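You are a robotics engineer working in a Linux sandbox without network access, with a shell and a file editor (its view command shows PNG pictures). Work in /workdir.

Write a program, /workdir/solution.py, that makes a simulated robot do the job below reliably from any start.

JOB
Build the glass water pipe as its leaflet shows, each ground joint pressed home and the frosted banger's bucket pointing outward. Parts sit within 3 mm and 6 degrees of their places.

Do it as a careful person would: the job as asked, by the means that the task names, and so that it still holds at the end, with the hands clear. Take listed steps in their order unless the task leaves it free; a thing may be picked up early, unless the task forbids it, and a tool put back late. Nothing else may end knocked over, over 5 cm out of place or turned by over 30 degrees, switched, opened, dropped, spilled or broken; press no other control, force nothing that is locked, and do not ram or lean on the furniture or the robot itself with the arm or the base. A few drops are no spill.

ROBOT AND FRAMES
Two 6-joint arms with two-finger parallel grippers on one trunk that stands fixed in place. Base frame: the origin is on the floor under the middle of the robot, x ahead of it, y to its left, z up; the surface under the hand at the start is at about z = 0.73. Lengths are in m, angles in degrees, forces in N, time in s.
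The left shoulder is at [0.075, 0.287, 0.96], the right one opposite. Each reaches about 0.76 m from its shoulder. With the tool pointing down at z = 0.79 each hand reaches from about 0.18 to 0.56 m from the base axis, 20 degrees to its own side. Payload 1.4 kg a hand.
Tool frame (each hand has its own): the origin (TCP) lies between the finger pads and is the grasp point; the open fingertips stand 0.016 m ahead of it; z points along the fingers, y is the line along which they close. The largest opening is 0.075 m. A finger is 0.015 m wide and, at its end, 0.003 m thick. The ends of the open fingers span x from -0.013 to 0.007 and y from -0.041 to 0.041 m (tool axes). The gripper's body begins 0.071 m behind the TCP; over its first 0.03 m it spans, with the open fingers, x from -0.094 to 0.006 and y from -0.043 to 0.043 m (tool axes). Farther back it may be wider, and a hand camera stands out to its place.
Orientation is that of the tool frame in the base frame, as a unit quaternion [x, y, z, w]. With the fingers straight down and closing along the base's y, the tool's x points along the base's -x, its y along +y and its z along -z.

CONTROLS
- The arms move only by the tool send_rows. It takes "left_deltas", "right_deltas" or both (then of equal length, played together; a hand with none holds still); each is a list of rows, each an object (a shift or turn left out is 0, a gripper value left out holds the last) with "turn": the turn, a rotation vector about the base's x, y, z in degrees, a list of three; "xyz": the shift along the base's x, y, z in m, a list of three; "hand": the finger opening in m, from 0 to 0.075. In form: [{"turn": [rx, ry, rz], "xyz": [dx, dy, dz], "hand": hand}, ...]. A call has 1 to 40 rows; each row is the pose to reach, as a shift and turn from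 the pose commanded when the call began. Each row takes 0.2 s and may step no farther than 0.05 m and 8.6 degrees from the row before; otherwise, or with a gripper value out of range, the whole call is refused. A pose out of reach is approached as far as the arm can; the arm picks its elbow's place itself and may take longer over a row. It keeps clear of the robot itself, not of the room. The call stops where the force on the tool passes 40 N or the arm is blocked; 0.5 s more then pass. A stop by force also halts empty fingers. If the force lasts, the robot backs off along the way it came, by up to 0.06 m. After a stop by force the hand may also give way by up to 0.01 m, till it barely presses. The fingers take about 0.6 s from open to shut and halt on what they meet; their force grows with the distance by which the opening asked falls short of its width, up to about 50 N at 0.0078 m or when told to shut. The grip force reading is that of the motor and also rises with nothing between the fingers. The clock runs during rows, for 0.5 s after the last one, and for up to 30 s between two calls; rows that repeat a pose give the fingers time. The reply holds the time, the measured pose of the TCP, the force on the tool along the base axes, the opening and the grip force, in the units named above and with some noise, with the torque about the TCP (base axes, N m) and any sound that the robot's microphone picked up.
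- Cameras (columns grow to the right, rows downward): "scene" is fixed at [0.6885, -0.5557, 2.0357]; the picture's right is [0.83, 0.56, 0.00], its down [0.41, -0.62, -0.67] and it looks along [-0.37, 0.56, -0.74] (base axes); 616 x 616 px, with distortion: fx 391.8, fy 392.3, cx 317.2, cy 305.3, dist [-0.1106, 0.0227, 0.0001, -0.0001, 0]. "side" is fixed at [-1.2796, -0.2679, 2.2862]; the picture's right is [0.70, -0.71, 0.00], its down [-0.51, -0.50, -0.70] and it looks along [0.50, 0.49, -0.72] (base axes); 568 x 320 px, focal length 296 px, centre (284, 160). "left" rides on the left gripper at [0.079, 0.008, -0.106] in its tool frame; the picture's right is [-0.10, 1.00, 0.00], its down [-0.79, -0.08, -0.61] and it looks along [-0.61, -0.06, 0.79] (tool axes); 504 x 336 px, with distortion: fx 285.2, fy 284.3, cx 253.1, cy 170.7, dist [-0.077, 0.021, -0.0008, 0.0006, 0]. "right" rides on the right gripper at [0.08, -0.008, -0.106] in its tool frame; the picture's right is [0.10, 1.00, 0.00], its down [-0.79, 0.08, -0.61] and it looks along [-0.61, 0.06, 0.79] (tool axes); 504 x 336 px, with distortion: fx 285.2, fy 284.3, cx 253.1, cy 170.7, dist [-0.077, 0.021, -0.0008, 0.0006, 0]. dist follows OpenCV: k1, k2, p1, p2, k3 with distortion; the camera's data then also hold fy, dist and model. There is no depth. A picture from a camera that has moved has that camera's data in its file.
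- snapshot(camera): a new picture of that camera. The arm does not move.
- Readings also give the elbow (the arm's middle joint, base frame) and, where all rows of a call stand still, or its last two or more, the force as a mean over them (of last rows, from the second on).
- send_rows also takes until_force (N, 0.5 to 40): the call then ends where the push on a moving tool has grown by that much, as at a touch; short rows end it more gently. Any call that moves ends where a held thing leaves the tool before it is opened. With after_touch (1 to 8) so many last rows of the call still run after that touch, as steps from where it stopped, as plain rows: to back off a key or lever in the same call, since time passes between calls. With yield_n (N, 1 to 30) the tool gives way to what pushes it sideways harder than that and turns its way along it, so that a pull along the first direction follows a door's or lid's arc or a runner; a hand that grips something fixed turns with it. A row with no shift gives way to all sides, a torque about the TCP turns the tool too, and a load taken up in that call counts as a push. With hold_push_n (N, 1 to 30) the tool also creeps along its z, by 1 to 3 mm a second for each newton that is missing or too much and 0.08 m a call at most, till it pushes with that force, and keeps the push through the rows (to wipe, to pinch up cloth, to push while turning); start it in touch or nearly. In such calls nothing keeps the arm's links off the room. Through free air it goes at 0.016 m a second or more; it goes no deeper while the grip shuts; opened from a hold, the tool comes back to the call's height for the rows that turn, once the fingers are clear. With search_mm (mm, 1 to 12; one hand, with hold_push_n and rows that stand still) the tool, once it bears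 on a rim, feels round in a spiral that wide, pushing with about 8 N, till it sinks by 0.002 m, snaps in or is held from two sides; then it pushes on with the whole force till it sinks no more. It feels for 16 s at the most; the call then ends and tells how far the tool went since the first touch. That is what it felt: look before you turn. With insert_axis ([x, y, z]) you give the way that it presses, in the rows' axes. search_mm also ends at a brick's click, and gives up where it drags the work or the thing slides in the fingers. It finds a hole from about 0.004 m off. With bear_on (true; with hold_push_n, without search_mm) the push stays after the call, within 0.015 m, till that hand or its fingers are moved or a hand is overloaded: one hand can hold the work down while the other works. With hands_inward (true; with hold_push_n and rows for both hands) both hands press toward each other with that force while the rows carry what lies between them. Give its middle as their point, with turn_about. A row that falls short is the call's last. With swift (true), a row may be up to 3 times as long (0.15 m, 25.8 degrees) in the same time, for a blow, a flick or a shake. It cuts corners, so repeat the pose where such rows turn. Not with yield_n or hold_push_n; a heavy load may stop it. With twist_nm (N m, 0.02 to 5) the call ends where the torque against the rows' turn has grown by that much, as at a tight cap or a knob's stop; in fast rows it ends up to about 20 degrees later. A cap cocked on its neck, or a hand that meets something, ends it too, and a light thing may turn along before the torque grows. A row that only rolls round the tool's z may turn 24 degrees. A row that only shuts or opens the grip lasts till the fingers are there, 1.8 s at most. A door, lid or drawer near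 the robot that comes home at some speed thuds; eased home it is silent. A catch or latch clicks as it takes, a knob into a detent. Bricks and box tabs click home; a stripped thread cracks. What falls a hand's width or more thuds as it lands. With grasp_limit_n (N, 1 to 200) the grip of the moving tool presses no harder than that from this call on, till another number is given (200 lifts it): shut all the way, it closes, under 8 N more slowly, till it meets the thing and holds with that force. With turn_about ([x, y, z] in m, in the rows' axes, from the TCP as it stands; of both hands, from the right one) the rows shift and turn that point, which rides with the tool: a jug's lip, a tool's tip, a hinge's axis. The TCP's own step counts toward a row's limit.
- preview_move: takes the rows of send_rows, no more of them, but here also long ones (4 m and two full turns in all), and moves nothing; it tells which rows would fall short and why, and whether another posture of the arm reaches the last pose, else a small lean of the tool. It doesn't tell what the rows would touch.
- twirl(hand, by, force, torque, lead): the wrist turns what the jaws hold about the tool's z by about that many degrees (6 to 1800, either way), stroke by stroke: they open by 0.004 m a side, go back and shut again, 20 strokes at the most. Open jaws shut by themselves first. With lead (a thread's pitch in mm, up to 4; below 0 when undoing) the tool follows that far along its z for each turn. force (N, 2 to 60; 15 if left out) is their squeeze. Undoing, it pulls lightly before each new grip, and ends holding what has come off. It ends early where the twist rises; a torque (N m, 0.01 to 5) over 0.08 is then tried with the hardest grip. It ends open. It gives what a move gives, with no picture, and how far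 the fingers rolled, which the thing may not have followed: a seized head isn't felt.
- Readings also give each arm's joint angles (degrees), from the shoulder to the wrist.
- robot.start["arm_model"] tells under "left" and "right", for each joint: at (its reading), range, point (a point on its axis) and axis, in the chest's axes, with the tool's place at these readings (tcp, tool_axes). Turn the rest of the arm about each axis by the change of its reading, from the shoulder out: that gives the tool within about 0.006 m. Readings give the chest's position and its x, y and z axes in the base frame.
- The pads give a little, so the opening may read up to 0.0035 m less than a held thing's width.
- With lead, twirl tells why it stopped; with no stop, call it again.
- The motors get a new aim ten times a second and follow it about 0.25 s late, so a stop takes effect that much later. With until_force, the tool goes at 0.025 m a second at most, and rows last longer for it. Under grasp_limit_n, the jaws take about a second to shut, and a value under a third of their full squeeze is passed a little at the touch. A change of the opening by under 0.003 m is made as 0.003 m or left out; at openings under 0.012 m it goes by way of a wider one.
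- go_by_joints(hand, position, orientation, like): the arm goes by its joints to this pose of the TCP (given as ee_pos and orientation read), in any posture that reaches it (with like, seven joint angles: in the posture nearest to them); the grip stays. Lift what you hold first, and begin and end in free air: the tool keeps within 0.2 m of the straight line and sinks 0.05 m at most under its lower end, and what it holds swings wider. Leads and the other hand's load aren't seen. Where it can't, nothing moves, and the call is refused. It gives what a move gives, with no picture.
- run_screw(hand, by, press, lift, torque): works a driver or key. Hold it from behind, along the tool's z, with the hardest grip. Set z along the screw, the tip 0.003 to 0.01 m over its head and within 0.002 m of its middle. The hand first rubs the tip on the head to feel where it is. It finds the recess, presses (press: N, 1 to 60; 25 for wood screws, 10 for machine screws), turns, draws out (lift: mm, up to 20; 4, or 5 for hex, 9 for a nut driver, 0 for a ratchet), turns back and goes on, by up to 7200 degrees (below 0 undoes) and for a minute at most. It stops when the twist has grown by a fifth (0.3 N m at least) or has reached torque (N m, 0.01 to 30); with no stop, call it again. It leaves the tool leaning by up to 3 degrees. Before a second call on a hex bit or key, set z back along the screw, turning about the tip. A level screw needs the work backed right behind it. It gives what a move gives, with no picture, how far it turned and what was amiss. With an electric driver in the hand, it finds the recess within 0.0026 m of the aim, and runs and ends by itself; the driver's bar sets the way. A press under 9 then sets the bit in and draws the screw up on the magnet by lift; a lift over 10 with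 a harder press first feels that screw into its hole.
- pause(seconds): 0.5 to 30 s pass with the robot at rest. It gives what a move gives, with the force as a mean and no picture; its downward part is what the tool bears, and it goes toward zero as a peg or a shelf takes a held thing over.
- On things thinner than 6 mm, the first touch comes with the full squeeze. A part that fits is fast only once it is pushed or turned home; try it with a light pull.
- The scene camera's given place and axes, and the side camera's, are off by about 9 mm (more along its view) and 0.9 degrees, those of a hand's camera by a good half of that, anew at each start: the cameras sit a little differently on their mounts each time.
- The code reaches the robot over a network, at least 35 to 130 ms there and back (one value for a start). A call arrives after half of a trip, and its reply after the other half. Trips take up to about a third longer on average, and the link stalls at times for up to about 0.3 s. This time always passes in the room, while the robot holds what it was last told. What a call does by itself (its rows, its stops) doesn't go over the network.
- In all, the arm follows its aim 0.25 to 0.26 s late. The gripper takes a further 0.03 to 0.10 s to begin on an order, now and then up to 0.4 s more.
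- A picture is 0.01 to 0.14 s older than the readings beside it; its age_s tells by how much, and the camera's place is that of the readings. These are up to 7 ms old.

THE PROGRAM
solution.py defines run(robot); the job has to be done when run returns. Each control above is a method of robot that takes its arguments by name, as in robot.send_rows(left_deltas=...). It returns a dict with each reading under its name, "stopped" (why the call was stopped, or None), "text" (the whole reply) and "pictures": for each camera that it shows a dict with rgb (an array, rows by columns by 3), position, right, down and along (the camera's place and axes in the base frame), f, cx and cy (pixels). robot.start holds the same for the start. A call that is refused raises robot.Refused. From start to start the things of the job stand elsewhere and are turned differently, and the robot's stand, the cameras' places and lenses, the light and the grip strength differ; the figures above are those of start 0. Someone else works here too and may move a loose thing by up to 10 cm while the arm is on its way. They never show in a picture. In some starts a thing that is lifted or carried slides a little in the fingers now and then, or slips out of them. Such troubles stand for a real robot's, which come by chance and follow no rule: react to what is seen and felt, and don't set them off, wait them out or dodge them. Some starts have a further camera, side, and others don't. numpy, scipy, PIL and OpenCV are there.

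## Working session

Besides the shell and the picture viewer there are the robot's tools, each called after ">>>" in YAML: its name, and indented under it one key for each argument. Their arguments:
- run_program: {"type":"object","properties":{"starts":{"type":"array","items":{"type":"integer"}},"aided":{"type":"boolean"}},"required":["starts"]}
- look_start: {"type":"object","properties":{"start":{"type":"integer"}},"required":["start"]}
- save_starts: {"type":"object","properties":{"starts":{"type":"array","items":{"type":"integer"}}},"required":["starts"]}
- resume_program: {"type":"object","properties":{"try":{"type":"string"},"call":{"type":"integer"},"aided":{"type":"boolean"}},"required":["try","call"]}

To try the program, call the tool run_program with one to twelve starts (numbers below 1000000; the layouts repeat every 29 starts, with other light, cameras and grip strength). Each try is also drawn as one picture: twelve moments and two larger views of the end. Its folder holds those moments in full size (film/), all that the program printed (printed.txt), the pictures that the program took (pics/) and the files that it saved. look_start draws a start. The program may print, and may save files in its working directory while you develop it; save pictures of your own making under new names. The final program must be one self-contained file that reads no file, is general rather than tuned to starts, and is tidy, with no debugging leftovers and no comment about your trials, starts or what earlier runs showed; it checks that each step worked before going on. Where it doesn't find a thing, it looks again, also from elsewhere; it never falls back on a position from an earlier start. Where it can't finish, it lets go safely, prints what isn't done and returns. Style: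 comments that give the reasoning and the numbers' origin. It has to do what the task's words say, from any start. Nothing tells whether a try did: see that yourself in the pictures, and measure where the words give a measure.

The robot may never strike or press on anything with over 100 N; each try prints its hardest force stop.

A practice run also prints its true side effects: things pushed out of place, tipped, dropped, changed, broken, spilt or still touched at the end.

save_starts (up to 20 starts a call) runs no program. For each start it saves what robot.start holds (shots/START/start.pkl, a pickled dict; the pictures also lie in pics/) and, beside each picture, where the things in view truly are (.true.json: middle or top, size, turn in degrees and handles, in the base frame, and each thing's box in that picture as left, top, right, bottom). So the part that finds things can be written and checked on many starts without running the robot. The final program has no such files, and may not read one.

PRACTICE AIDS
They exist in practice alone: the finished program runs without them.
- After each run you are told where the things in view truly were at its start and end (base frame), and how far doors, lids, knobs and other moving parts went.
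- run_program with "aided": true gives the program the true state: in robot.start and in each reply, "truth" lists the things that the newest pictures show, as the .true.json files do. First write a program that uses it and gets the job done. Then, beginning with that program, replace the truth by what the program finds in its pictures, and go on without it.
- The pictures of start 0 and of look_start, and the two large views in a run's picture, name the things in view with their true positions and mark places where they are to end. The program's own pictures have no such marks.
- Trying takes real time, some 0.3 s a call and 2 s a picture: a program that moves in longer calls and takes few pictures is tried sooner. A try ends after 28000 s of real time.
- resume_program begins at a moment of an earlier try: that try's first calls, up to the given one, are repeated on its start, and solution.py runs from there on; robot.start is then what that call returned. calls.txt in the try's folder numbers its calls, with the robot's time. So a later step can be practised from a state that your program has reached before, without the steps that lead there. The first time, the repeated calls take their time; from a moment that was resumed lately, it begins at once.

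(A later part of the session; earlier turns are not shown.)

>>> resume_program:
  try: "038_start7012"
  call: 610
  aided: true

```text
start 7012: the program ran to its end; ended at 1154 s after 69 calls; force stops 0; side effects: none; picture: runs/039_start7012/film.png
truly, at the start (base frame, m): honeycomb diffuser middle [0.382, 0.188, 0.757], turned -90.0 degrees; honeycomb diffuser middle [0.366, -0.373, 0.757], turned -90.0 degrees; banger liner middle [0.366, -0.237, 0.752], turned -90.0 degrees; bubble cap middle [0.366, -0.305, 0.771], turned -90.0 degrees; bowl lid middle [0.382, 0.256, 0.764], turned -90.0 degrees; long downstem middle [0.506, 0.188, 0.774], turned -90.0 degrees; reclaim catcher middle [0.31, -0.092, 0.745], turned 160.0 degrees; blue chamber middle [0.49, -0.373, 0.778], turned -90.0 degrees; small ash catcher middle [0.506, 0.256, 0.777], turned -90.0 degrees; frosted banger middle [0.428, -0.262, 0.765], turned -90.0 degrees; short downstem middle [0.284, 0.104, 0.741], turned 158.0 degrees; green chamber middle [0.505, 0.324, 0.778], turned -90.0 degrees; round bowl middle [0.268, 0.3, 0.742], turned 168.0 degrees; straight mouthpiece middle [0.49, -0.305, 0.787], turned -90.0 degrees; second bamboo rack middle [0.428, -0.305, 0.744], turned -90.0 degrees; first bamboo rack middle [0.444, 0.256, 0.744], turned -90.0 degrees
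truly, at the end (base frame, m): banger liner middle [0.448, -0.153, 0.881], turned -78.0 degrees; bubble cap middle [0.449, -0.153, 0.911], turned -72.0 degrees; bowl lid middle [0.382, 0.256, 0.764], turned -90.0 degrees; long downstem middle [0.448, 0.05, 0.793], turned -103.0 degrees; reclaim catcher middle [0.448, -0.11, 0.821], turned -112.0 degrees; blue chamber middle [0.448, -0.03, 0.835], turned -66.0 degrees; small ash catcher middle [0.448, 0.05, 0.852], turned -121.0 degrees; frosted banger middle [0.448, -0.135, 0.861], turned -91.0 degrees; short downstem middle [0.448, 0.05, 0.884], turned -131.0 degrees; green chamber middle [0.749, 0.133, 0.753], turned 8.0 degrees; round bowl middle [0.448, 0.05, 0.92], turned 168.0 degrees; straight mouthpiece middle [0.49, -0.305, 0.787], turned -90.0 degrees; second bamboo rack middle [0.428, -0.305, 0.744], turned -90.0 degrees; first bamboo rack middle [0.444, 0.256, 0.744], turned -90.0 degrees
40 green chamber: no grip on it is within reach
46 green chamber: no grip on it is within reach
51 green chamber: no grip on it is within reach
56 green chamber: no grip on it is within reach
61 green chamber: no grip on it is within reach
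66 green chamber: no grip on it is within reach
67 left ['green chamber', 'bowl lid', 'straight mouthpiece'] clock 1153 cpu 71 real 218 pics 22
```

```bash
cd /workdir; cut -c1-200 runs/039_start7012/log.txt | head -60; python3 - <<'E'
from devload import *
R=load(39)
for e in R['rec']:
    t=[t for t in e['r'].get('truth') or [] if 'green' in t['name']]
    if e['call']=='snapshot' and t: print(e['n'],{k:v for k,v in t[0].items() if k in('middle','turn','tilt','size')})
    if e['call']=='send_rows' and 14<e['n']<42: print('   ',e['n'],len(list(e['args'].values())[0]),e['r']['left_ee_pos'],e['r']['left_contact_force'])
E
```

```text
   0    0.0   survey 
   4  971.6     look l+r 0.2s
   4  971.6   find base True 0.1s [9.2 8.2 -0.2 2.4]
   4  971.6   find left rack True 0.1s [-0.8 -1.4 -0.2 -0.7]
   4  971.6   find right rack True 0.1s [-6.1 -1.6 -0.2 -0.4]
   8  977.8     look l+r 0.3s
  12  982.9     look l+r 0.3s
  12  982.9   find green chamber True 3.3s [-2.6 -1.8 -0.6 -1.7]
  12  982.9   find leaflet True 0.4s 
  12  982.9 ===== green chamber on None
  12  982.9   examine green chamber
  14  990.8     look l 0.1s ag 0.72 err[-2.9 -0.5 -0.7 -0.4] tilt true 90 est 90.4
  14  990.8   find green chamber True 0.5s [-3.3 -0.4 -0.6 -0.3]
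  16  993.8     look l 0.1s ag 0.85 err[-2.0 -1.3 -0.9 -0.3] tilt true 90 est 90.3
  16  993.8   find green chamber True 0.6s [-2.0 -1.1 -1.1 0.1]
  16  993.8   plan none 3.0s
  16  993.8   plan none 2.8s
  16  993.8   shove green chamber
  16  993.8   stroke left part [747.0 247.1 754.1] axis [0.26 0.96 0.  ] first [735.9 302.5 754.5] last [735.9 233.0 754.5] z [ 0.74 -0.06 -0.67]
  22 1015.9   examine green chamber
  24 1019.2       set_opening left True 0.07s
  26 1020.4     look l 0.1s
  26 1020.4   find green chamber True 0.6s [-2.0 -1.1 -1.1 1.7]
  28 1023.5     look l 0.1s ag 0.77 err[-2.2 -0.5 -1.0 -0.3] tilt true 90 est 90.3
  28 1023.5   find green chamber True 0.6s [-2.5 -1.7 -0.8 0.0]
  28 1023.5   plan none 2.8s
  28 1023.5   plan none 2.7s
  28 1023.5   shove green chamber
  28 1023.5   stroke left part [756.5 189.7 753.8] axis [0.09 1.   0.  ] first [765.1 242.0 767.0] last [738.5 177.7 767.0] z [ 0.82 -0.13 -0.56]
  34 1044.9   examine green chamber
  36 1048.5       set_opening left True 0.13s
  38 1050.0     look l 0.1s
  38 1050.0   find green chamber True 0.4s [0.3 -4.1 -1.3 1.3]
  40 1052.9     look l 0.1s ag 0.67 err[-0.8 -2.6 -0.9 0.6] tilt true 90 est 89.3
  40 1052.9   find green chamber True 0.6s [-1.3 -3.1 -0.6 0.6]
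  40 1052.9   plan none 2.9s
  40 1052.9   plan none 2.8s
  40 1052.9   shove green chamber
  40 1052.9   stroke none [750.3 136.1 753.6]
  40 1052.9 PRINT green chamber: no grip on it is within reach
  40 1052.9   recover green chamber
  42 1066.3 ===== green chamber on None
  42 1066.3   examine green chamber
  44 1070.3     look l 0.1s ag 0.92 err[-1.2 -2.2 -0.7 0.6] tilt true 90 est 89.3
  44 1070.3   find green chamber True 0.5s [-1.2 -2.1 -0.7 0.8]
  46 1072.9     look l 0.1s ag 0.79 err[-0.9 -2.4 -1.1 0.3] tilt true 90 est 89.7
  46 1072.9   find green chamber True 0.6s [-1.1 -2.3 -0.7 0.4]
  46 1072.9   plan none 2.8s
  46 1072.9   plan none 2.7s
  46 1072.9   shove green chamber
  46 1072.9   stroke none [750.1 135.3 753.7]
  46 1072.9 PRINT green chamber: no grip on it is within reach
  46 1072.9   recover green chamber
  47 1083.6 ===== green chamber on None
  47 1083.6   examine green chamber
  49 1087.6     look l 0.1s ag 0.94 err[-1.3 -1.7 -0.7 0.8] tilt true 90 est 89.1
  49 1087.6   find green chamber True 0.5s [-1.3 -1.7 -0.7 0.9]
  51 1090.3     look l 0.1s ag 0.79 err[-1.0 -2.1 -1.0 0.4] tilt true 90 est 89.5
  51 1090.3   find green chamber True 0.6s [-1.3 -1.8 -0.7 0.6]
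  51 1090.3   plan none 2.8s
3 {'size': [0.049, 0.047, 0.081], 'tilt': 90}
4 {'size': [0.049, 0.047, 0.081], 'tilt': 90}
7 {'size': [0.049, 0.047, 0.081], 'tilt': 90}
8 {'size': [0.049, 0.047, 0.081], 'tilt': 90}
11 {'size': [0.049, 0.047, 0.081], 'tilt': 90}
12 {'size': [0.049, 0.047, 0.081], 'tilt': 90}
14 {'size': [0.049, 0.047, 0.081], 'tilt': 90}
    15 8 [0.6731, 0.2131, 0.8247] [-2.1, 1.2, 0.2]
16 {'size': [0.049, 0.047, 0.081], 'tilt': 90}
    17 5 [0.6728, 0.2139, 0.8232] [1.2, -0.3, -0.6]
    18 9 [0.6986, 0.3051, 0.7981] [-1.1, 0.0, 0.3]
    19 6 [0.7323, 0.3037, 0.7533] [0.6, -0.1, 0.2]
    20 1 [0.7358, 0.3045, 0.7587] [-9.4, -0.4, 1.3]
    21 19 [0.7367, 0.2337, 0.76] [-8.3, 1.0, 1.2]
    22 4 [0.7013, 0.2331, 0.7858] [6.1, -0.8, -0.2]
    23 3 [0.6998, 0.2353, 0.8218] [3.1, 0.2, -1.2]
    24 5 [0.7003, 0.2327, 0.8251] [3.0, -0.2, 0.7]
    25 3 [0.6689, 0.2565, 0.8195] [-6.5, 1.0, 0.0]
26 {'size': [0.049, 0.047, 0.081], 'tilt': 90}
    27 7 [0.6577, 0.2135, 0.8249] [6.3, -1.0, -0.7]
28 {'size': [0.049, 0.047, 0.081], 'tilt': 90}
    29 5 [0.6562, 0.2141, 0.82] [-0.1, 0.1, -0.6]
    30 11 [0.723, 0.2438, 0.8067] [0.2, -0.4, 0.9]
    31 6 [0.762, 0.2409, 0.7686] [-9.1, 0.1, 2.5]
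    32 1 [0.7643, 0.241, 0.7709] [-7.5, -0.1, 1.1]
    33 18 [0.7427, 0.1777, 0.7674] [0.7, 1.4, 0.3]
    34 4 [0.703, 0.1812, 0.793] [7.0, -0.2, -0.9]
    35 4 [0.7024, 0.1808, 0.8316] [1.7, -0.9, -1.6]
    36 5 [0.701, 0.1806, 0.8303] [0.9, -1.2, -0.6]
    37 4 [0.6843, 0.223, 0.8246] [-9.0, 0.1, -0.3]
38 {'size': [0.049, 0.047, 0.081], 'tilt': 90}
    39 8 [0.6175, 0.1365, 0.8433] [2.1, -0.6, 0.0]
40 {'size': [0.049, 0.047, 0.081], 'tilt': 90}
    41 16 [0.2898, 0.4322, 1.0219] [1.9, -0.3, 0.7]
44 {'size': [0.049, 0.047, 0.081], 'tilt': 90}
46 {'size': [0.049, 0.047, 0.081], 'tilt': 90}
49 {'size': [0.049, 0.047, 0.081], 'tilt': 90}
51 {'size': [0.049, 0.047, 0.081], 'tilt': 90}
54 {'size': [0.049, 0.047, 0.081], 'tilt': 90}
56 {'size': [0.049, 0.047, 0.081], 'tilt': 90}
59 {'size': [0.049, 0.047, 0.081], 'tilt': 90}
61 {'size': [0.049, 0.047, 0.081], 'tilt': 90}
64 {'size': [0.049, 0.047, 0.081], 'tilt': 90}
66 {'size': [0.049, 0.047, 0.081], 'tilt': 90}
```

```bash
cd /workdir; export OMP_NUM_THREADS=1 OPENBLAS_NUM_THREADS=1; python3 - <<'E'
p='src/55_plan.py';s=open(p).read()
old=s[s.index('    def stroke(self, part):'):s.index('    def viewpoint(')]
new='''    def stroke(self, part):
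        """For a loose part that no grip fits: a level stroke of the shut fingers that pushes it toward more room, and
        rather toward the robot. Far out, the fingers only get round a part that points at the arm, so there it is
        pushed at an end, which turns it by some 40 degrees. Gives the arm and the tool's first and last pose, or None."""
        world, points, axis, strokes = self.world, carry(part.pose, part.skin), part.pose[:3, 2] * (1, 1, 0), []
        low, high, ways = points[:, 2].min(), points[:, 2].max(), arm_plane(np.arange(16) * np.pi / 8)[0]
        others = [body for body in world.known_bodies() if body is not part and carry(body.pose, body.skin)[:, 2].max() > low + 5 * MM]
        ahead = points + np.multiply.outer((0.01, 0.025, 0.045), ways)[:, :, None]
        room = np.min([clearance_from(body.solids, body.pose, ahead.reshape(-1, 3), 0.04) for body in others], 0)
        room = room.reshape(ahead.shape[:3]).min(2)
        gain = room[2] / 0.02 + np.sign(world.bench[0, 3] - 0.08 - part.centre[0]) * ways[:, 0]
        way, end, behind, share, yaw, pitch = combinations(np.flatnonzero(room.min(0) > -2 * MM), (-0.7, 0, 0.7), (0.4, 0.7, 1), (0.3, 0.6, 0.85),
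                                                           np.arange(-80, 81, 40) * DEG, np.array([0, 25, 40, 48]) * DEG)
        gain, ways, supports = gain[way.astype(int)], ways[way.astype(int)], [world.base, *world.racks.values()]
        tips = np.c_[(part.centre + np.outer(end * part.radius, axis))[:, :2], low + share * (high - low)]
        turned = heading(axis) + 40 * DEG * np.sign(end) * np.cross(axis, ways)[:, 2]
        for arm in world.arms.values():
            outward = (part.centre - SHOULDER[arm.side])[:2]
            middles = backed_off(frame(tips, tool_axes(heading(outward) + yaw, pitch)), 0.015)
            first, last = shifted(middles, -ways * (behind * part.radius + 0.01)[:, None]), shifted(middles, 0.015 * ways)
            merit = gain - share - pitch - abs(end) + 6 * (length(outward) > CROSSWISE_REACH) * abs(np.cos(turned - heading(outward)))
            left = np.argsort(-merit)
            for poses, ignore in ((first, ()), (backed_off(first), ()), (middles, [part]), (last, [part]), (backed_off(last), [part])):
                left = left[joint_margin(arm.reading_at(poses[left])) > 4 * DEG]
                left = left[self.room(arm, poses[left], 0.0, ignore, supports) > 3 * MM]
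            strokes += [(merit[k], arm, first[k], last[k]) for k in left[:1]]
        return max(strokes, key=lambda stroke: stroke[0])[1:] if strokes else None

'''
s=s.replace(old,new)
s=s.replace('''PARK = {side''','''CROSSWISE_REACH = 0.58  # from the shoulder; up to here the fingers can also close on a part that lies crosswise
PARK = {side''')
open(p,'w').write(s)
E
sed -n '/^def combinations/,/^$/p;/^def heading/,/^$/p' src/10_math.py; cat > /tmp/q.py <<'E'
import sys;sys.path.insert(0,'/workdir')
from t_far import *
for x,y,h in((.745,.246,74),(.745,.246,106),(.745,.246,254),(.745,.246,286),(.76,.246,90),(.76,.246,60),(.78,.3,90),(.8,.3,90),(.70,.246,90),(.66,.246,90),(.56,.25,90),(.3,.1,0),(.448,.125,0),(1.,.3,0)):
    lay(x,y,h);t=time.time();s=P.stroke(p);t=time.time()-t
    if s is None: print(x,h,None);continue
    a,f,l=s;print(x,h,'%.1fs'%t,np.round(p.centre,3),np.round(p.pose[:2,2],2),'first',np.round(f[:3,3],3),'last',np.round(l[:3,3],3),'z',np.round(f[:3,2],2),'room',np.round(P.room(a,np.array([f,backed_off(f)]),0.)*1e3,1),P.route(a,backed_off(f),-.002) is not None)
E
python3 /tmp/q.py
```

```text
def heading(v):
    return np.arctan2(v[..., 1], v[..., 0])

def combinations(*choices):
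    """Every combination of these values, one flat array for each."""
    return [values.ravel() for values in np.meshgrid(*choices, indexing="ij")]

0.745 74 0.1s [0.745 0.246 0.754] [-0.28 -0.96] first [0.725 0.189 0.754] last [0.725 0.232 0.754] z [ 0.74 -0.06 -0.67] room [ 8.8 21. ] True
0.745 106 0.1s [0.745 0.246 0.754] [ 0.28 -0.96] first [0.736 0.303 0.754] last [0.72  0.263 0.754] z [ 0.74 -0.06 -0.67] room [10.1 21. ] True
0.745 254 0.2s [0.745 0.246 0.754] [0.28 0.96] first [0.725 0.189 0.754] last [0.725 0.232 0.754] z [ 0.74 -0.06 -0.67] room [ 8.8 21. ] True
0.745 286 0.1s [0.745 0.246 0.754] [-0.28  0.96] first [0.736 0.303 0.754] last [0.72  0.263 0.754] z [ 0.74 -0.06 -0.67] room [ 8.5 21. ] True
0.76 90 None
0.76 60 None
0.78 90 None
0.8 90 None
0.7 90 0.5s [0.7   0.246 0.754] [-0. -1.] first [0.73  0.278 0.781] last [0.674 0.278 0.781] z [ 0.74 -0.06 -0.67] room [14.9 27.9] True
0.66 90 0.9s [0.66  0.246 0.754] [-0. -1.] first [0.705 0.278 0.756] last [0.635 0.278 0.756] z [ 0.64 -0.06 -0.77] room [ 7.8 15. ] True
0.56 90 1.5s [0.56  0.25  0.754] [-0. -1.] first [0.539 0.3   0.759] last [0.566 0.236 0.759] z [ 0.  0. -1.] room [-0.3 32.1] True
0.3 0 6.9s [0.3   0.1   0.754] [-1.  0.] first [0.279 0.15  0.759] last [0.306 0.086 0.759] z [ 0. -0. -1.] room [ 4.8 35. ] True
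0.448 0 1.7s [0.448 0.125 0.754] [-1.  0.] first [0.503 0.125 0.759] last [0.433 0.125 0.759] z [ 0.  0. -1.] room [ 5.1 18.6] True
1.0 0 None
```

```bash
cd /workdir; export OMP_NUM_THREADS=1 OPENBLAS_NUM_THREADS=1; sed -i 's/np.array(\[0, 25, 40, 48\]) \* DEG/np.array([0, 25, 45, 56]) * DEG/; s/np.cross(axis, ways)\[:, 2\]$/np.cross(axis, ways)[:, 2] ** 3  # a slanting push slides off/' src/55_plan.py; python3 /tmp/q.py | head -10
```

```text
0.745 74 0.2s [0.745 0.246 0.754] [-0.28 -0.96] first [0.753 0.188 0.767] last [0.713 0.228 0.767] z [ 0.83 -0.07 -0.56] room [ 7.5 14.6] True
0.745 106 0.2s [0.745 0.246 0.754] [ 0.28 -0.96] first [0.762 0.293 0.767] last [0.71  0.271 0.767] z [ 0.83 -0.07 -0.56] room [ 5.3 16. ] True
0.745 254 0.2s [0.745 0.246 0.754] [0.28 0.96] first [0.75  0.206 0.779] last [0.71  0.223 0.779] z [ 0.83 -0.07 -0.56] room [ 7.9 20.4] True
0.745 286 0.2s [0.745 0.246 0.754] [-0.28  0.96] first [0.762 0.293 0.779] last [0.71  0.271 0.779] z [ 0.83 -0.07 -0.56] room [10.  21.6] True
0.76 90 0.2s [0.76  0.246 0.754] [-0. -1.] first [0.72  0.278 0.767] last [0.763 0.278 0.767] z [ 0.83 -0.06 -0.56] room [9.5 8.4] True
0.76 60 0.2s [0.76  0.246 0.754] [-0.5  -0.87] first [0.748 0.182 0.767] last [0.726 0.234 0.767] z [ 0.83 -0.06 -0.56] room [9.5 9.2] True
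0.78 90 None
0.8 90 None
0.7 90 0.6s [0.7   0.246 0.754] [-0. -1.] first [0.717 0.278 0.781] last [0.674 0.278 0.781] z [ 0.7  -0.06 -0.71] room [ 9.8 31.3] True
0.66 90 0.8s [0.66  0.246 0.754] [-0. -1.] first [0.692 0.271 0.769] last [0.636 0.271 0.769] z [ 0.58  0.4  -0.71] room [ 5.5 10.8] True
```

```bash
cd /workdir; export OMP_NUM_THREADS=1 OPENBLAS_NUM_THREADS=1; python3 - <<'E'
p='src/55_plan.py';s=open(p).read()
old="        turned = heading(axis)"
s=s.replace(old,"        gain -= 400 * np.maximum(clearance_from(part.solids, part.pose, tips), -8 * MM)  # a mere graze may miss\n"+old)
open(p,'w').write(s)
E
python3 /tmp/q.py | head -11; ./mk.sh devtask.py t_far_run.py
```

```text
0.745 74 0.2s [0.745 0.246 0.754] [-0.28 -0.96] first [0.753 0.188 0.767] last [0.713 0.228 0.767] z [ 0.83 -0.07 -0.56] room [ 7.5 14.6] True
0.745 106 0.2s [0.745 0.246 0.754] [ 0.28 -0.96] first [0.762 0.293 0.767] last [0.71  0.271 0.767] z [ 0.83 -0.07 -0.56] room [ 5.3 16. ] True
0.745 254 0.2s [0.745 0.246 0.754] [0.28 0.96] first [0.753 0.188 0.767] last [0.713 0.228 0.767] z [ 0.83 -0.07 -0.56] room [ 9.5 14.6] True
0.745 286 0.2s [0.745 0.246 0.754] [-0.28  0.96] first [0.763 0.315 0.767] last [0.713 0.266 0.767] z [ 0.83 -0.07 -0.56] room [ 9.5 24. ] True
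0.76 90 0.2s [0.76  0.246 0.754] [-0. -1.] first [0.706 0.278 0.767] last [0.763 0.278 0.767] z [ 0.83 -0.06 -0.56] room [9.2 8.4] True
0.76 60 0.2s [0.76  0.246 0.754] [-0.5  -0.87] first [0.748 0.182 0.767] last [0.726 0.234 0.767] z [ 0.83 -0.06 -0.56] room [9.5 9.2] True
0.78 90 None
0.8 90 None
0.7 90 0.5s [0.7   0.246 0.754] [-0. -1.] first [0.727 0.294 0.769] last [0.676 0.272 0.769] z [ 0.7  -0.06 -0.71] room [ 9.3 22.6] True
0.66 90 0.8s [0.66  0.246 0.754] [-0. -1.] first [0.68  0.285 0.769] last [0.638 0.285 0.769] z [ 0.5  -0.5  -0.71] room [ 3.4 27.8] True
0.56 90 1.6s [0.56  0.25  0.754] [-0. -1.] first [0.539 0.3   0.759] last [0.566 0.236 0.759] z [ 0.  0. -1.] room [-0.3 32.1] True
```

>>> resume_program:
  try: "038_start7012"
  call: 610
  aided: true

```text
start 7012: the program ran to its end; ended at 1447 s after 278 calls; force stops 1, the hardest at 40 N; side effects: none; picture: runs/040_start7012/film.png
truly, at the start (base frame, m): honeycomb diffuser middle [0.382, 0.188, 0.757], turned -90.0 degrees; honeycomb diffuser middle [0.366, -0.373, 0.757], turned -90.0 degrees; banger liner middle [0.366, -0.237, 0.752], turned -90.0 degrees; bubble cap middle [0.366, -0.305, 0.771], turned -90.0 degrees; bowl lid middle [0.382, 0.256, 0.764], turned -90.0 degrees; long downstem middle [0.506, 0.188, 0.774], turned -90.0 degrees; reclaim catcher middle [0.31, -0.092, 0.745], turned 160.0 degrees; blue chamber middle [0.49, -0.373, 0.778], turned -90.0 degrees; small ash catcher middle [0.506, 0.256, 0.777], turned -90.0 degrees; frosted banger middle [0.428, -0.262, 0.765], turned -90.0 degrees; short downstem middle [0.284, 0.104, 0.741], turned 158.0 degrees; green chamber middle [0.505, 0.324, 0.778], turned -90.0 degrees; round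 bowl middle [0.268, 0.3, 0.742], turned 168.0 degrees; straight mouthpiece middle [0.49, -0.305, 0.787], turned -90.0 degrees; second bamboo rack middle [0.428, -0.305, 0.744], turned -90.0 degrees; first bamboo rack middle [0.444, 0.256, 0.744], turned -90.0 degrees
truly, at the end (base frame, m): banger liner middle [0.448, -0.153, 0.881], turned -78.0 degrees; bubble cap middle [0.449, -0.153, 0.911], turned -72.0 degrees; bowl lid middle [0.448, 0.05, 0.95], turned -128.0 degrees; long downstem middle [0.449, 0.05, 0.793], turned -103.0 degrees; reclaim catcher middle [0.448, -0.11, 0.821], turned -112.0 degrees; blue chamber middle [0.448, -0.03, 0.835], turned -66.0 degrees; small ash catcher middle [0.449, 0.05, 0.852], turned -121.0 degrees; frosted banger middle [0.448, -0.135, 0.861], turned -91.0 degrees; short downstem middle [0.449, 0.05, 0.884], turned -131.0 degrees; green chamber middle [0.448, -0.03, 0.895], turned 144.0 degrees; round bowl middle [0.449, 0.05, 0.92], turned 168.0 degrees; straight mouthpiece middle [0.448, -0.03, 0.964], turned -58.0 degrees; second bamboo rack middle [0.431, -0.305, 0.744], turned -91.0 degrees; first bamboo rack middle [0.442, 0.256, 0.744], turned -90.0 degrees
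77 green chamber: the fingers did not close on it as planned
125 green chamber: the arm was stopped on its way
276 left [] clock 1447 cpu 73 real 625 pics 79
```

```bash
cd /workdir; grep -v "look\|find\|examine\|set_opening" runs/040_start7012/log.txt | cut -c1-210 | head -70
```

```text
   0    0.0   survey 
  12  982.6 ===== green chamber on None
  16  993.8   plan none 3.0s
  16  993.8   plan none 2.9s
  16  993.8   shove green chamber
  16  993.8   stroke left part [747.9 246.4 753.8] axis [0.27 0.96 0.  ] first [756.2 188.3 767.0] last [716.5 228.0 767.0] z [ 0.83 -0.06 -0.56]
  23 1017.0       route left 3.5
  29 1024.7   plan none 2.6s
  29 1024.7   plan none 2.8s
  29 1024.7   shove green chamber
  29 1024.7   stroke left part [745.8 267.6 753.6] axis [ 0.62  0.78 -0.  ] first [743.0 214.7 766.8] last [703.3 254.4 766.8] z [ 0.83 -0.04 -0.56]
  35 1045.3       route left 1.9
  41 1052.9   plan 3.1s left table [305.5 -59.3 754.0] merit 2.74 grip [0.0 -0.0 2.0] w 28+18 tilt 90->90 pick yaw 15 pitch 44 put yaw -82 pitch 45
  41 1052.9   take green chamber
  49 1067.9       play l 5 F [-3.2 -0.   0.8] op 27.5 
  51 1069.5   set_down green chamber
  64 1098.8   plan 1.9s right seat merit 3.72 grip [0.0 -0.0 71.7] w 37+18 tilt 91->0 pick yaw -82 pitch -26 put yaw 29 pitch 64
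  64 1098.8   take green chamber
  73 1111.3       settle True [-2.9 0.8 -1.8]
  75 1114.6       play r 5 F [-0.2 -0.2  0.5] op 46.2 
  76 1116.6       play r 5 F [-1.  -0.8  3.4] op 63.8 
  77 1118.2 PRINT green chamber: the fingers did not close on it as planned
  77 1118.2   recover green chamber
  79 1126.7 ===== green chamber on None
  84 1137.5   plan 4.7s left table [291.0 208.4 754.0] merit 3.54 grip [0.0 -0.0 43.7] w 48+18 tilt 90->90 pick yaw -82 pitch 4 put yaw -98 pitch 5
  84 1137.5   take green chamber
  85 1145.5       route left None
  95 1163.0       play l 5 F [-0.3  0.3 -0. ] op 47.7 
  97 1164.6     confirm green chamber True 0.64
  97 1164.6   set_down green chamber
 103 1172.1       play l 5 F [-1.3  1.1  3.4] op 47.7 
 104 1173.5       play l 4 F [-1.   0.5  5.6] op 47.7 
 111 1186.9   plan 1.8s left seat merit 4.15 grip [4.2 -0.0 47.9] w 48+18 tilt 90->0 pick yaw 82 pitch -45 put yaw 0 pitch 44
 111 1186.9   take green chamber
 121 1205.2       settle True [-0.4 0.8 -3.1]
 122 1207.5       play l 5 F [-0.2 -1.7  5. ] op 48.4 
 123 1209.1   present green chamber
 125 1212.2       play l 24 F [-0.3 -0.1  0.2] op 0.0 
 125 1212.2 PRINT green chamber: the arm was stopped on its way
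 125 1212.2   recover green chamber
 128 1220.2 ===== green chamber on None
 128 1220.2   survey 
 145 1250.1   plan 1.8s left seat merit 4.11 grip [-0.0 0.0 71.7] w 37+18 tilt 89->0 pick yaw -89 pitch -34 put yaw -89 pitch 55
 145 1250.1   take green chamber
 155 1269.3       play l 5 F [-0.  -0.4  0.7] op 37.6 
 156 1270.9   present green chamber
 158 1275.9     confirm base False 0.00
 159 1280.2   enter green chamber
 175 1290.7     confirm green chamber True 0.68
 175 1290.7   press_home green chamber
 178 1296.9       play l 5 F [1.4 1.2 4.5] op 37.6 
 179 1300.1       play l 13 F [-1.6  1.4  7.2] op 37.6 
 180 1303.4       play l 13 F [-2.3  1.7 10.4] op 37.6 
 181 1306.6       play l 13 F [-0.8  1.3 14.6] op 37.6 heard: snap
 186 1312.9     confirm bubble cap True 0.65
 187 1317.8 ===== bowl lid on left rack
 187 1317.8   plan 0.3s left seat merit 3.93 grip [-4.6 -0.6 35.0] w 13+18 tilt 0->0 pick yaw 6 pitch 25 put yaw -30 pitch 24
 187 1317.8   take bowl lid
 198 1334.7       play l 5 F [ 0.4 -0.2  0. ] op 12.3 
 199 1336.3   present bowl lid
 202 1344.1   enter bowl lid
 213 1352.7       play l 6 F [ 3.  -1.6  1.3] op 12.3 
 216 1354.1   press_home bowl lid
 218 1357.6       play l 4 F [ 2.2 -1.1  3.4] op 12.3 
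 219 1359.0       play l 4 F [ 1.4 -0.7  3.7] op 12.3 
 220 1361.1       play l 7 F [-1.  1.  4.] op 12.3 
 228 1370.6 ===== straight mouthpiece on right rack
 228 1370.6   plan 0.8s right seat merit 4.05 grip [-0.0 0.0 95.0] w 40+18 tilt 0->0 pick yaw -2 pitch 35 put yaw 30 pitch 34
 228 1370.6   take straight mouthpiece
 237 1381.7       settle True [1.9 0.3 3.2]
```

```bash
cd /workdir; export OMP_NUM_THREADS=1; sed -n '/^ 228 /,$p' runs/040_start7012/log.txt | cut -c1-200 | head -50; python3 - <<'E'
from devload import *
R=load(40)
for e in R['rec']:
    if e['r'].get('stopped'): print(e['n'],e['call'],list(e['args']),e['r']['stopped'],e['r']['left_ee_pos'],e['r']['left_contact_force'],e['r']['right_ee_pos'],e['r']['right_contact_force'])
E
```

```text
 228 1370.6 ===== straight mouthpiece on right rack
 228 1370.6   plan 0.8s right seat merit 4.05 grip [-0.0 0.0 95.0] w 40+18 tilt 0->0 pick yaw -2 pitch 35 put yaw 30 pitch 34
 228 1370.6   take straight mouthpiece
 231 1375.9     look r 0.2s ag 0.85 err/right rack[0.2 -0.3 -0.0] tilt true 0 est 0.2
 234 1378.9     look r 0.1s ag 0.86 err/right rack[0.2 -0.3 -0.1] tilt true 0 est 0.2
 237 1381.7       settle True [1.9 0.3 3.2]
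 238 1383.7       play r 5 F [0.5 0.3 0.2] op 39.6 
 239 1385.3   present straight mouthpiece
 239 1385.3       route right None
 242 1393.1     look r 0.2s ag 0.89 err/green chamber[-0.9 -0.3 -0.3] tilt true 1 est 1.5 left [-3.5 0.6 37.1] pag 0.42 inhand [22.1 1.1 36.4]
 244 1399.3   enter straight mouthpiece
 246 1399.3     look l+r 0.4s ag 0.84 err/green chamber[0.1 -0.5 -0.9] tilt true 2 est 1.4 left [-4.3 -0.2 37.7] pag 0.90 inhand [22.4 1.0 36.0]
 251 1402.9     look l+r 0.4s ag 0.84 err/green chamber[0.2 -0.3 -0.8] tilt true 1 est 0.6 left [1.3 -0.7 31.6] pag 0.91 inhand [22.6 1.0 35.8]
 257 1407.9     look l+r 0.4s ag 0.87 err/green chamber[0.5 -0.0 -1.0] tilt true 1 est 1.0 left [-0.3 0.7 8.8] pag 0.89 inhand [22.6 1.0 35.9]
 257 1407.9   press_home straight mouthpiece
 258 1410.0       play r 4 F [2.9 2.1 0.7] op 39.6 
 260 1413.2       play r 5 F [1.2 0.8 3.9] op 39.6 
 261 1416.3       play r 12 F [0.3 0.2 6.1] op 39.6 
 262 1419.3       play r 12 F [-0.5 -0.5 10. ] op 39.6 
 263 1422.1       play r 11 F [-1.  -0.6 13.1] op 39.6 heard: snap
 268 1428.2     look l+r 0.4s ag 0.91 err/green chamber[0.0 -0.0 -0.5] tilt true 0 est 0.2 left [0.1 -0.1 0.6] pag 0.94
 269 1432.6   inspect 
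 274 1440.9     look l+r 0.4s ag 0.92 err/green chamber[-0.1 -0.0 -0.4] tilt true 0 est 0.2 left [0.1 -0.1 0.5] pag 0.94
 276 1447.3 PRINT left [] clock 1447 cpu 73 real 625 pics 79
74 send_rows ['right_deltas', 'grasp_limit_n'] stopped in row 1 (right hand): the force on the tool passed its limit at 40 N (the readings are from after the stop); the commanded pose is now the measured one [0.3041, -0.04, 0.7947] [-0.1, -0.2, 0.1] [0.3179, -0.1364, 0.7485] [0.0, -0.1, 0.6]
124 send_rows ['left_deltas'] stopped in row 1 (left hand): the held thing left the tool; the commanded pose is now the measured one [0.2816, 0.1607, 0.8004] [1.1, -0.6, -1.9] [0.2895, -0.4219, 1.0139] [-0.1, 0.1, 0.4]
```

```bash
cd /workdir; export OMP_NUM_THREADS=1; sed -n '/^  51 /,/^  84 /p' runs/040_start7012/log.txt | cut -c1-200; python3 - <<'E'
from devload import *
R=load(40);ims=[]
for e in R['rec']:
    if 64<=e['n']<=83:
        if e.get('pics'): ims.append(pic(e)[1]['rgb'][...,::-1])
        if e['call']=='send_rows': print(e['n'],len(list(e['args'].values())[0]),e['r']['right_ee_pos'],e['r']['right_contact_force'],e['r']['right_opening'])
ims=(ims+[ims[0]*0]*6)[:6]
cv2.imwrite('/tmp/a.png',np.vstack([np.hstack(ims[:3]),np.hstack(ims[3:])]))
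E
```

```text
  51 1069.5     look l 0.1s ag 0.86 err[-1.6 -3.9 -1.7 -0.2] tilt true 92 est 92.2 inhand [-28.0 -0.2 26.4]
  51 1069.5   set_down green chamber
  53 1079.8     look l 0.2s ag 0.85 err[-0.9 -2.1 -0.8 0.6] tilt true 91 est 90.3 inhand [-28.0 -0.2 26.3]
  56 1082.0     look l 0.2s ag 0.92 err[-0.1 -2.7 -1.0 0.0] tilt true 90 est 89.9 inhand [-27.9 -0.2 26.3]
  60 1088.2   examine green chamber
  62 1091.6     look r 0.3s ag 0.92 err[-0.2 -1.6 -0.8 -1.3] tilt true 90 est 91.5
  62 1091.6   find green chamber True 0.7s [-0.2 -1.5 -0.9 -1.3]
  64 1098.8     look r 0.2s ag 0.85 err[-0.4 -1.2 -0.3 -1.6] tilt true 90 est 91.9
  64 1098.8   find green chamber True 1.0s [-0.3 -1.3 -0.7 -1.1]
  64 1098.8   plan 1.9s right seat merit 3.72 grip [0.0 -0.0 71.7] w 37+18 tilt 91->0 pick yaw -82 pitch -26 put yaw 29 pitch 64
  64 1098.8   take green chamber
  67 1105.6     look r 0.2s ag 0.81 err[-0.5 -1.4 0.2 -2.0] tilt true 90 est 92.3
  70 1108.6     look r 0.2s ag 0.87 err[-0.7 -1.2 0.4 -1.9] tilt true 90 est 92.2
  73 1111.3       settle True [-2.9 0.8 -1.8]
  75 1114.6       play r 5 F [-0.2 -0.2  0.5] op 46.2 
  76 1116.6       play r 5 F [-1.  -0.8  3.4] op 63.8 
  77 1118.2 PRINT green chamber: the fingers did not close on it as planned
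  77 1118.2   recover green chamber
  79 1126.7 ===== green chamber on None
  79 1126.7   examine green chamber
  82 1131.7     look r 0.2s
  82 1131.7   find green chamber True 0.5s [-0.5 -1.4 -0.4 0.7]
  84 1137.5     look r 0.3s ag 0.90 err[0.3 -1.1 -0.4 -1.0] tilt true 90 est 91.2
65 5 [0.3127, -0.1336, 0.8482] [-0.3, 0.6, 0.0] 0.0546
66 4 [0.3154, -0.1571, 0.7982] [-0.9, 1.0, 0.5] 0.0546
68 2 [0.3173, -0.1545, 0.7841] [-2.5, 0.7, 1.0] 0.0546
69 5 [0.3175, -0.1372, 0.7526] [-2.2, -1.9, 8.0] 0.0543
71 1 [0.3176, -0.1368, 0.7519] [-4.7, -3.5, 12.4] 0.0541
72 1 [0.3175, -0.1369, 0.7508] [-5.7, -2.6, 13.9] 0.0541
73 1 [0.3174, -0.1368, 0.7504] [-5.8, -4.3, 16.5] 0.0541
74 5 [0.3179, -0.1364, 0.7485] [0.0, -0.1, 0.6] 0.0462
76 5 [0.3139, -0.1364, 0.7494] [-1.4, 0.0, 3.9] 0.0638
77 5 [0.3181, -0.1565, 0.7915] [0.6, 0.8, -1.1] 0.064
78 20 [0.3183, -0.1565, 0.7916] [-0.6, -0.5, 0.2] 0.064
79 15 [0.2916, -0.4223, 1.0119] [0.4, 0.3, -0.7] 0.064
80 5 [0.2904, -0.4232, 1.0136] [-0.5, -0.3, -0.5] 0.075
81 12 [0.2983, -0.1441, 0.8414] [-3.5, -2.1, 0.0] 0.075
83 20 [0.3363, -0.0253, 0.8249] [-2.7, -3.7, -0.3] 0.075
```

View /tmp/a.png

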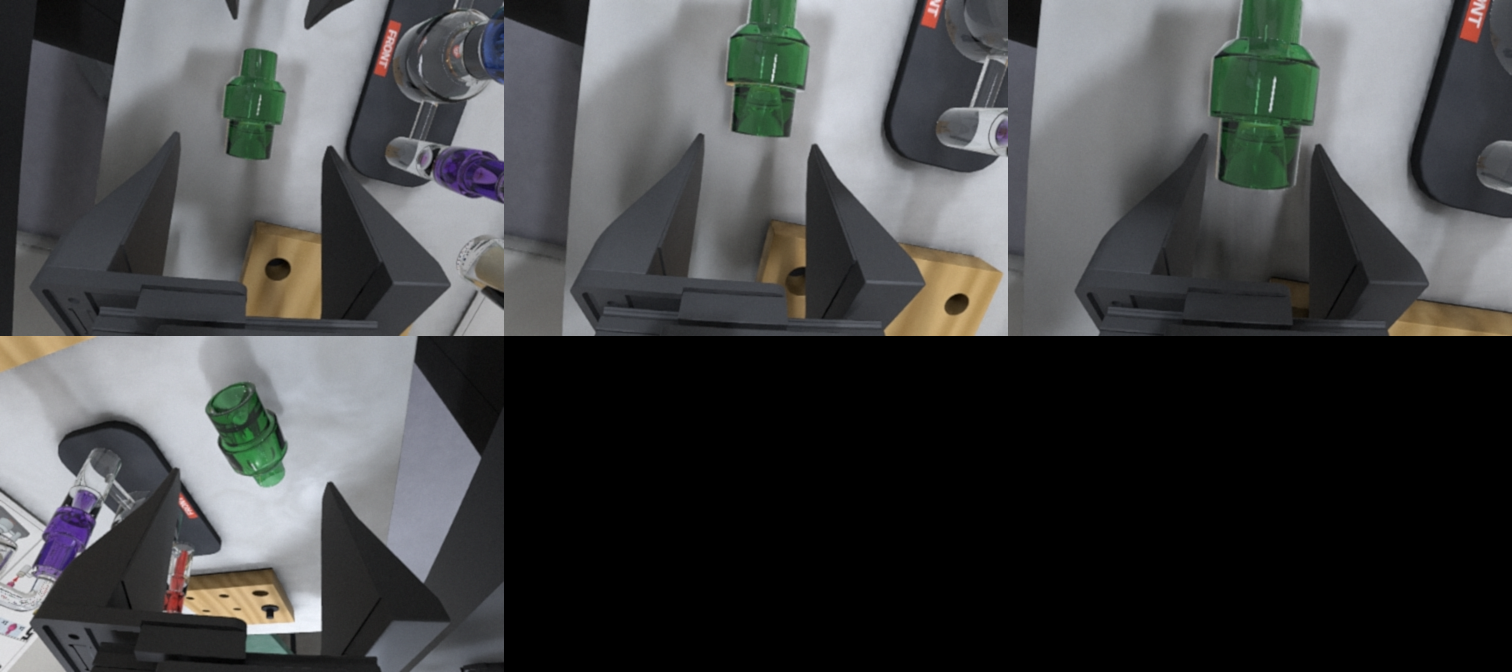

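```bash
cd /workdir; export OMP_NUM_THREADS=1; timeout 100 python3 - <<'E'
import pickle,glob,numpy as np
out=[]
for f in sorted(glob.glob('runs/02[3-6]*/rec.pkl'))[-22:]:
    rec=pickle.load(open(f,'rb'))['rec']
    for k,e in enumerate(rec):
        if 'grasp_limit_n' in e['args']:
            n=[a for a in e['args'] if a.endswith('deltas')][0][:-7]
            p=[x for x in rec[:k] if n+'_contact_force' in x['r']][-1]['r']
            nxt=[x for x in rec[k+1:] if x['call']=='send_rows'][0];row=list(nxt['args'].values())[0][0]
            out.append((p[n+'_contact_force'][2],e['r'][n+'_contact_force'][2],f[5:18],e['n'],e['tag'],'hand' in row,bool(e['r']['stopped'])))
z=np.array([o[0] for o in out]);print(len(z),np.percentile(z,[50,90,97,99]))
for o in sorted(out,reverse=True)[:12]: print(o)
E
```

```text
242 [0.   1.19 1.8  2.5 ]
(8.9, 7.3, '026_start5040', 553, 'round bowl', False, False)
(3.3, 3.8, '026_start5018', 578, 'round bowl', False, False)
(2.5, 2.2, '025_start5018', 323, 'small ash catcher', False, False)
(2.5, 0.8, '026_start5076', 585, 'round bowl', False, False)
(2.2, 0.5, '026_start5060', 62, 'reclaim catcher', False, False)
(2.0, -0.5, '026_start5061', 684, 'straight mouthpiece', False, False)
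(1.9, 0.5, '025_start5018', 143, 'long downstem', False, False)
(1.8, 0.8, '026_start1505', 101, 'long downstem', False, False)
(1.8, 0.0, '026_start5047', 654, 'round bowl', False, False)
(1.8, -0.3, '026_start5060', 360, 'short downstem', False, False)
(1.7, -0.1, '026_start1505', 643, 'straight mouthpiece', False, False)
(1.6, 0.1, '026_start5040', 511, 'bubble cap', False, False)
```

```bash
cd /workdir; export OMP_NUM_THREADS=1 OPENBLAS_NUM_THREADS=1; python3 - <<'E'
p='src/70_task.py';s=open(p).read()
old="        self.hands.fingers(arm, 0, grasp_limit_n="
s=s.replace(old,'''        if self.hands.force(arm)[2] > 3 * TOUCH:  # more than fingertips that graze the table; closing could jam them
            raise Setback("the hand rests on something")
'''+old)
s=s.replace('"""Push a loose part out of a corner in which the fingers cannot get round it."""','"""Push a loose part out of a corner, or turn it, where the fingers cannot get round it."""')
open(p,'w').write(s)
p='src/55_plan.py';s=open(p).read()
old=s[s.index('    def stroke(self, part):'):s.index('    def viewpoint(')]
new='''    def stroke(self, part):
        """For a loose part that no grip fits: a level stroke of the shut fingers that pushes it toward more room, and
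        rather toward the robot. Far out, the fingers only get round a part that points at the arm, so there it is
        pushed at an end: 25 mm at a lever of 30 turn it by 40 degrees, and less where a slanting push slides off.
        Gives the arm and the tool's first and last pose, or None."""
        world, points, axis, strokes = self.world, carry(part.pose, part.skin), part.pose[:3, 2] * (1, 1, 0), []
        low, high, ways = points[:, 2].min(), points[:, 2].max(), arm_plane(np.arange(16) * np.pi / 8)[0]
        others = [body for body in world.known_bodies() if body is not part and carry(body.pose, body.skin)[:, 2].max() > low + 5 * MM]
        ahead = points + np.multiply.outer((0.01, 0.025, 0.045), ways)[:, :, None]
        room = np.min([clearance_from(body.solids, body.pose, ahead.reshape(-1, 3), 0.04) for body in others], 0)
        room = room.reshape(ahead.shape[:3]).min(2)
        way, end, behind, share, yaw, pitch = combinations(
            np.flatnonzero(room.min(0) > -2 * MM), (-0.7, 0, 0.7), (0.4, 0.7, 1), (0.3, 0.6, 0.85),
            np.arange(-80, 81, 40) * DEG, np.array([0, 25, 45, 56]) * DEG)
        ways, supports = ways[way], [world.base, *world.racks.values()]
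        tips = np.c_[(part.centre + np.outer(end * part.radius, axis))[:, :2], low + share * (high - low)]
        gain = room[2, way] / 0.02 + np.sign(world.bench[0, 3] - 0.08 - part.centre[0]) * ways[:, 0] - share - pitch - abs(end)
        gain -= 400 * np.maximum(clearance_from(part.solids, part.pose, tips), -8 * MM)  # a mere graze may miss
        turned = heading(axis) + 40 * DEG * np.sign(end) * np.cross(axis, ways)[:, 2] ** 3
        for arm in world.arms.values():
            outward = (part.centre - SHOULDER[arm.side])[:2]
            middles = backed_off(frame(tips, tool_axes(heading(outward) + yaw, pitch)), 0.015)
            first, last = shifted(middles, -ways * (behind * part.radius + 0.01)[:, None]), shifted(middles, 0.015 * ways)
            merit = gain + 6 * (length(outward) > CROSSWISE_REACH) * abs(np.cos(turned - heading(outward)))
            left = np.argsort(-merit)
            for poses, ignore in ((first, ()), (backed_off(first), ()), (middles, [part]), (last, [part]), (backed_off(last), [part])):
                left = left[joint_margin(arm.reading_at(poses[left])) > 4 * DEG]
                left = left[self.room(arm, poses[left], 0.0, ignore, supports) > 3 * MM]
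            strokes += [(merit[k], arm, first[k], last[k]) for k in left[:1]]
        return max(strokes, key=lambda stroke: stroke[0])[1:] if strokes else None

'''
s=s.replace(old,new)
s=s.replace('''CROSSWISE_REACH = 0.58  # from the shoulder; up to here the fingers can also close on a part that lies crosswise
''','''FAR_OUT = 0.58       # from the shoulder; beyond, the tool cannot stand steep enough for a part that lies crosswise
''').replace('CROSSWISE_REACH','FAR_OUT')
open(p,'w').write(s)
E
python3 /tmp/q.py | cut -c1-170 | sed -n '1,2p;5p;9p;11p;13,14p'; sed -n '/^def clearance_from/,/^$/p' src/30_solids.py; ls t_*shove* t_*strok* t_*corner* 2>/dev/null
cat > /tmp/q2.py <<'E'
import sys;sys.path.insert(0,'/workdir')
from t_far import *
import t_far
# every part, in awkward places, and with no free way at all
for n in('frosted banger','bowl lid','long downstem'):
    q=w.bodies[n];sv=(q.parent,q.local)
    for x,y,k in((.70,.3,0),(.49,.115,0),(.60,-.03,1)):
        rs=rest_poses(q);w.put(q,None,upright((x,y,TABLE_Z),1.3)@rs[min(k,len(rs)-1)],0*LYING);t=time.time();s=P.stroke(q)
        print(n,x,y,'%.1fs'%(time.time()-t),None if s is None else (s[0].name,np.round(s[1][:3,3],3),np.round(s[2][:3,3],3)))
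    q.parent,q.local=sv
lay(.444,.256,0);print('inside the rack',P.stroke(p))
E
timeout 120 python3 /tmp/q2.py
```

```text
0.745 74 0.2s [0.745 0.246 0.754] [-0.28 -0.96] first [0.753 0.188 0.767] last [0.713 0.228 0.767] z [ 0.83 -0.07 -0.56] room [ 7.5 14.6] True
0.745 106 0.2s [0.745 0.246 0.754] [ 0.28 -0.96] first [0.762 0.293 0.767] last [0.71  0.271 0.767] z [ 0.83 -0.07 -0.56] room [ 5.3 16. ] True
0.76 90 0.2s [0.76  0.246 0.754] [-0. -1.] first [0.706 0.278 0.767] last [0.763 0.278 0.767] z [ 0.83 -0.06 -0.56] room [9.2 8.4] True
0.7 90 0.5s [0.7   0.246 0.754] [-0. -1.] first [0.727 0.294 0.769] last [0.676 0.272 0.769] z [ 0.7  -0.06 -0.71] room [ 9.3 22.6] True
0.56 90 1.4s [0.56  0.25  0.754] [-0. -1.] first [0.539 0.3   0.759] last [0.566 0.236 0.759] z [ 0.  0. -1.] room [-0.3 32.1] True
0.448 0 1.6s [0.448 0.125 0.754] [-1.  0.] first [0.503 0.125 0.759] last [0.433 0.125 0.759] z [ 0.  0. -1.] room [ 5.1 18.6] True
1.0 0 None
def clearance_from(solids, pose, points, enough=0.08):
    """Distance of each point from these solids, which stand at pose, not counted beyond enough."""
    nearest, squares = np.full(len(points), enough), np.einsum("ij,ij->i", points, points)
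    for solid in solids:
        place = pose @ solid.pose
        middle = carry(place, solid.middle)
        near = np.flatnonzero(squares - points @ (2 * middle) < (solid.radius + enough) ** 2 - middle @ middle)
        if len(near):
            nearest[near] = np.minimum(nearest[near], solid.clearance(carry(inverse(place), points[near])))
    return nearest

frosted banger 0.7 0.3 0.1s ('left', array([0.692, 0.347, 0.75 ]), array([0.692, 0.278, 0.75 ]))
frosted banger 0.49 0.115 0.0s None
frosted banger 0.6 -0.03 0.0s None
bowl lid 0.7 0.3 0.4s ('left', array([0.717, 0.308, 0.761]), array([0.675, 0.308, 0.761]))
bowl lid 0.49 0.115 3.1s ('left', array([0.516, 0.111, 0.752]), array([0.478, 0.127, 0.752]))
bowl lid 0.6 -0.03 0.8s ('right', array([ 0.606, -0.065,  0.758]), array([ 0.59 , -0.026,  0.758]))
long downstem 0.7 0.3 0.1s None
long downstem 0.49 0.115 0.0s None
long downstem 0.6 -0.03 0.0s None
inside the rack None
```

```bash
cd /workdir; cat src/[0-9]*.py > solution.py; python3 -c "import ast;ast.parse(open('solution.py').read())"; cp solution.py old/final_e.py; cp -r src old/src29; diff old/final_d.py solution.py | grep -c '^[<>]'; grep -n "FAR_OUT\|rests on" solution.py
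```

```text
44
893:FAR_OUT = 0.58       # from the shoulder; beyond, the tool cannot stand steep enough for a part that lies crosswise
1181:            merit = gain + 6 * (length(outward) > FAR_OUT) * abs(np.cos(turned - heading(outward)))
1786:            raise Setback("the hand rests on something")
```

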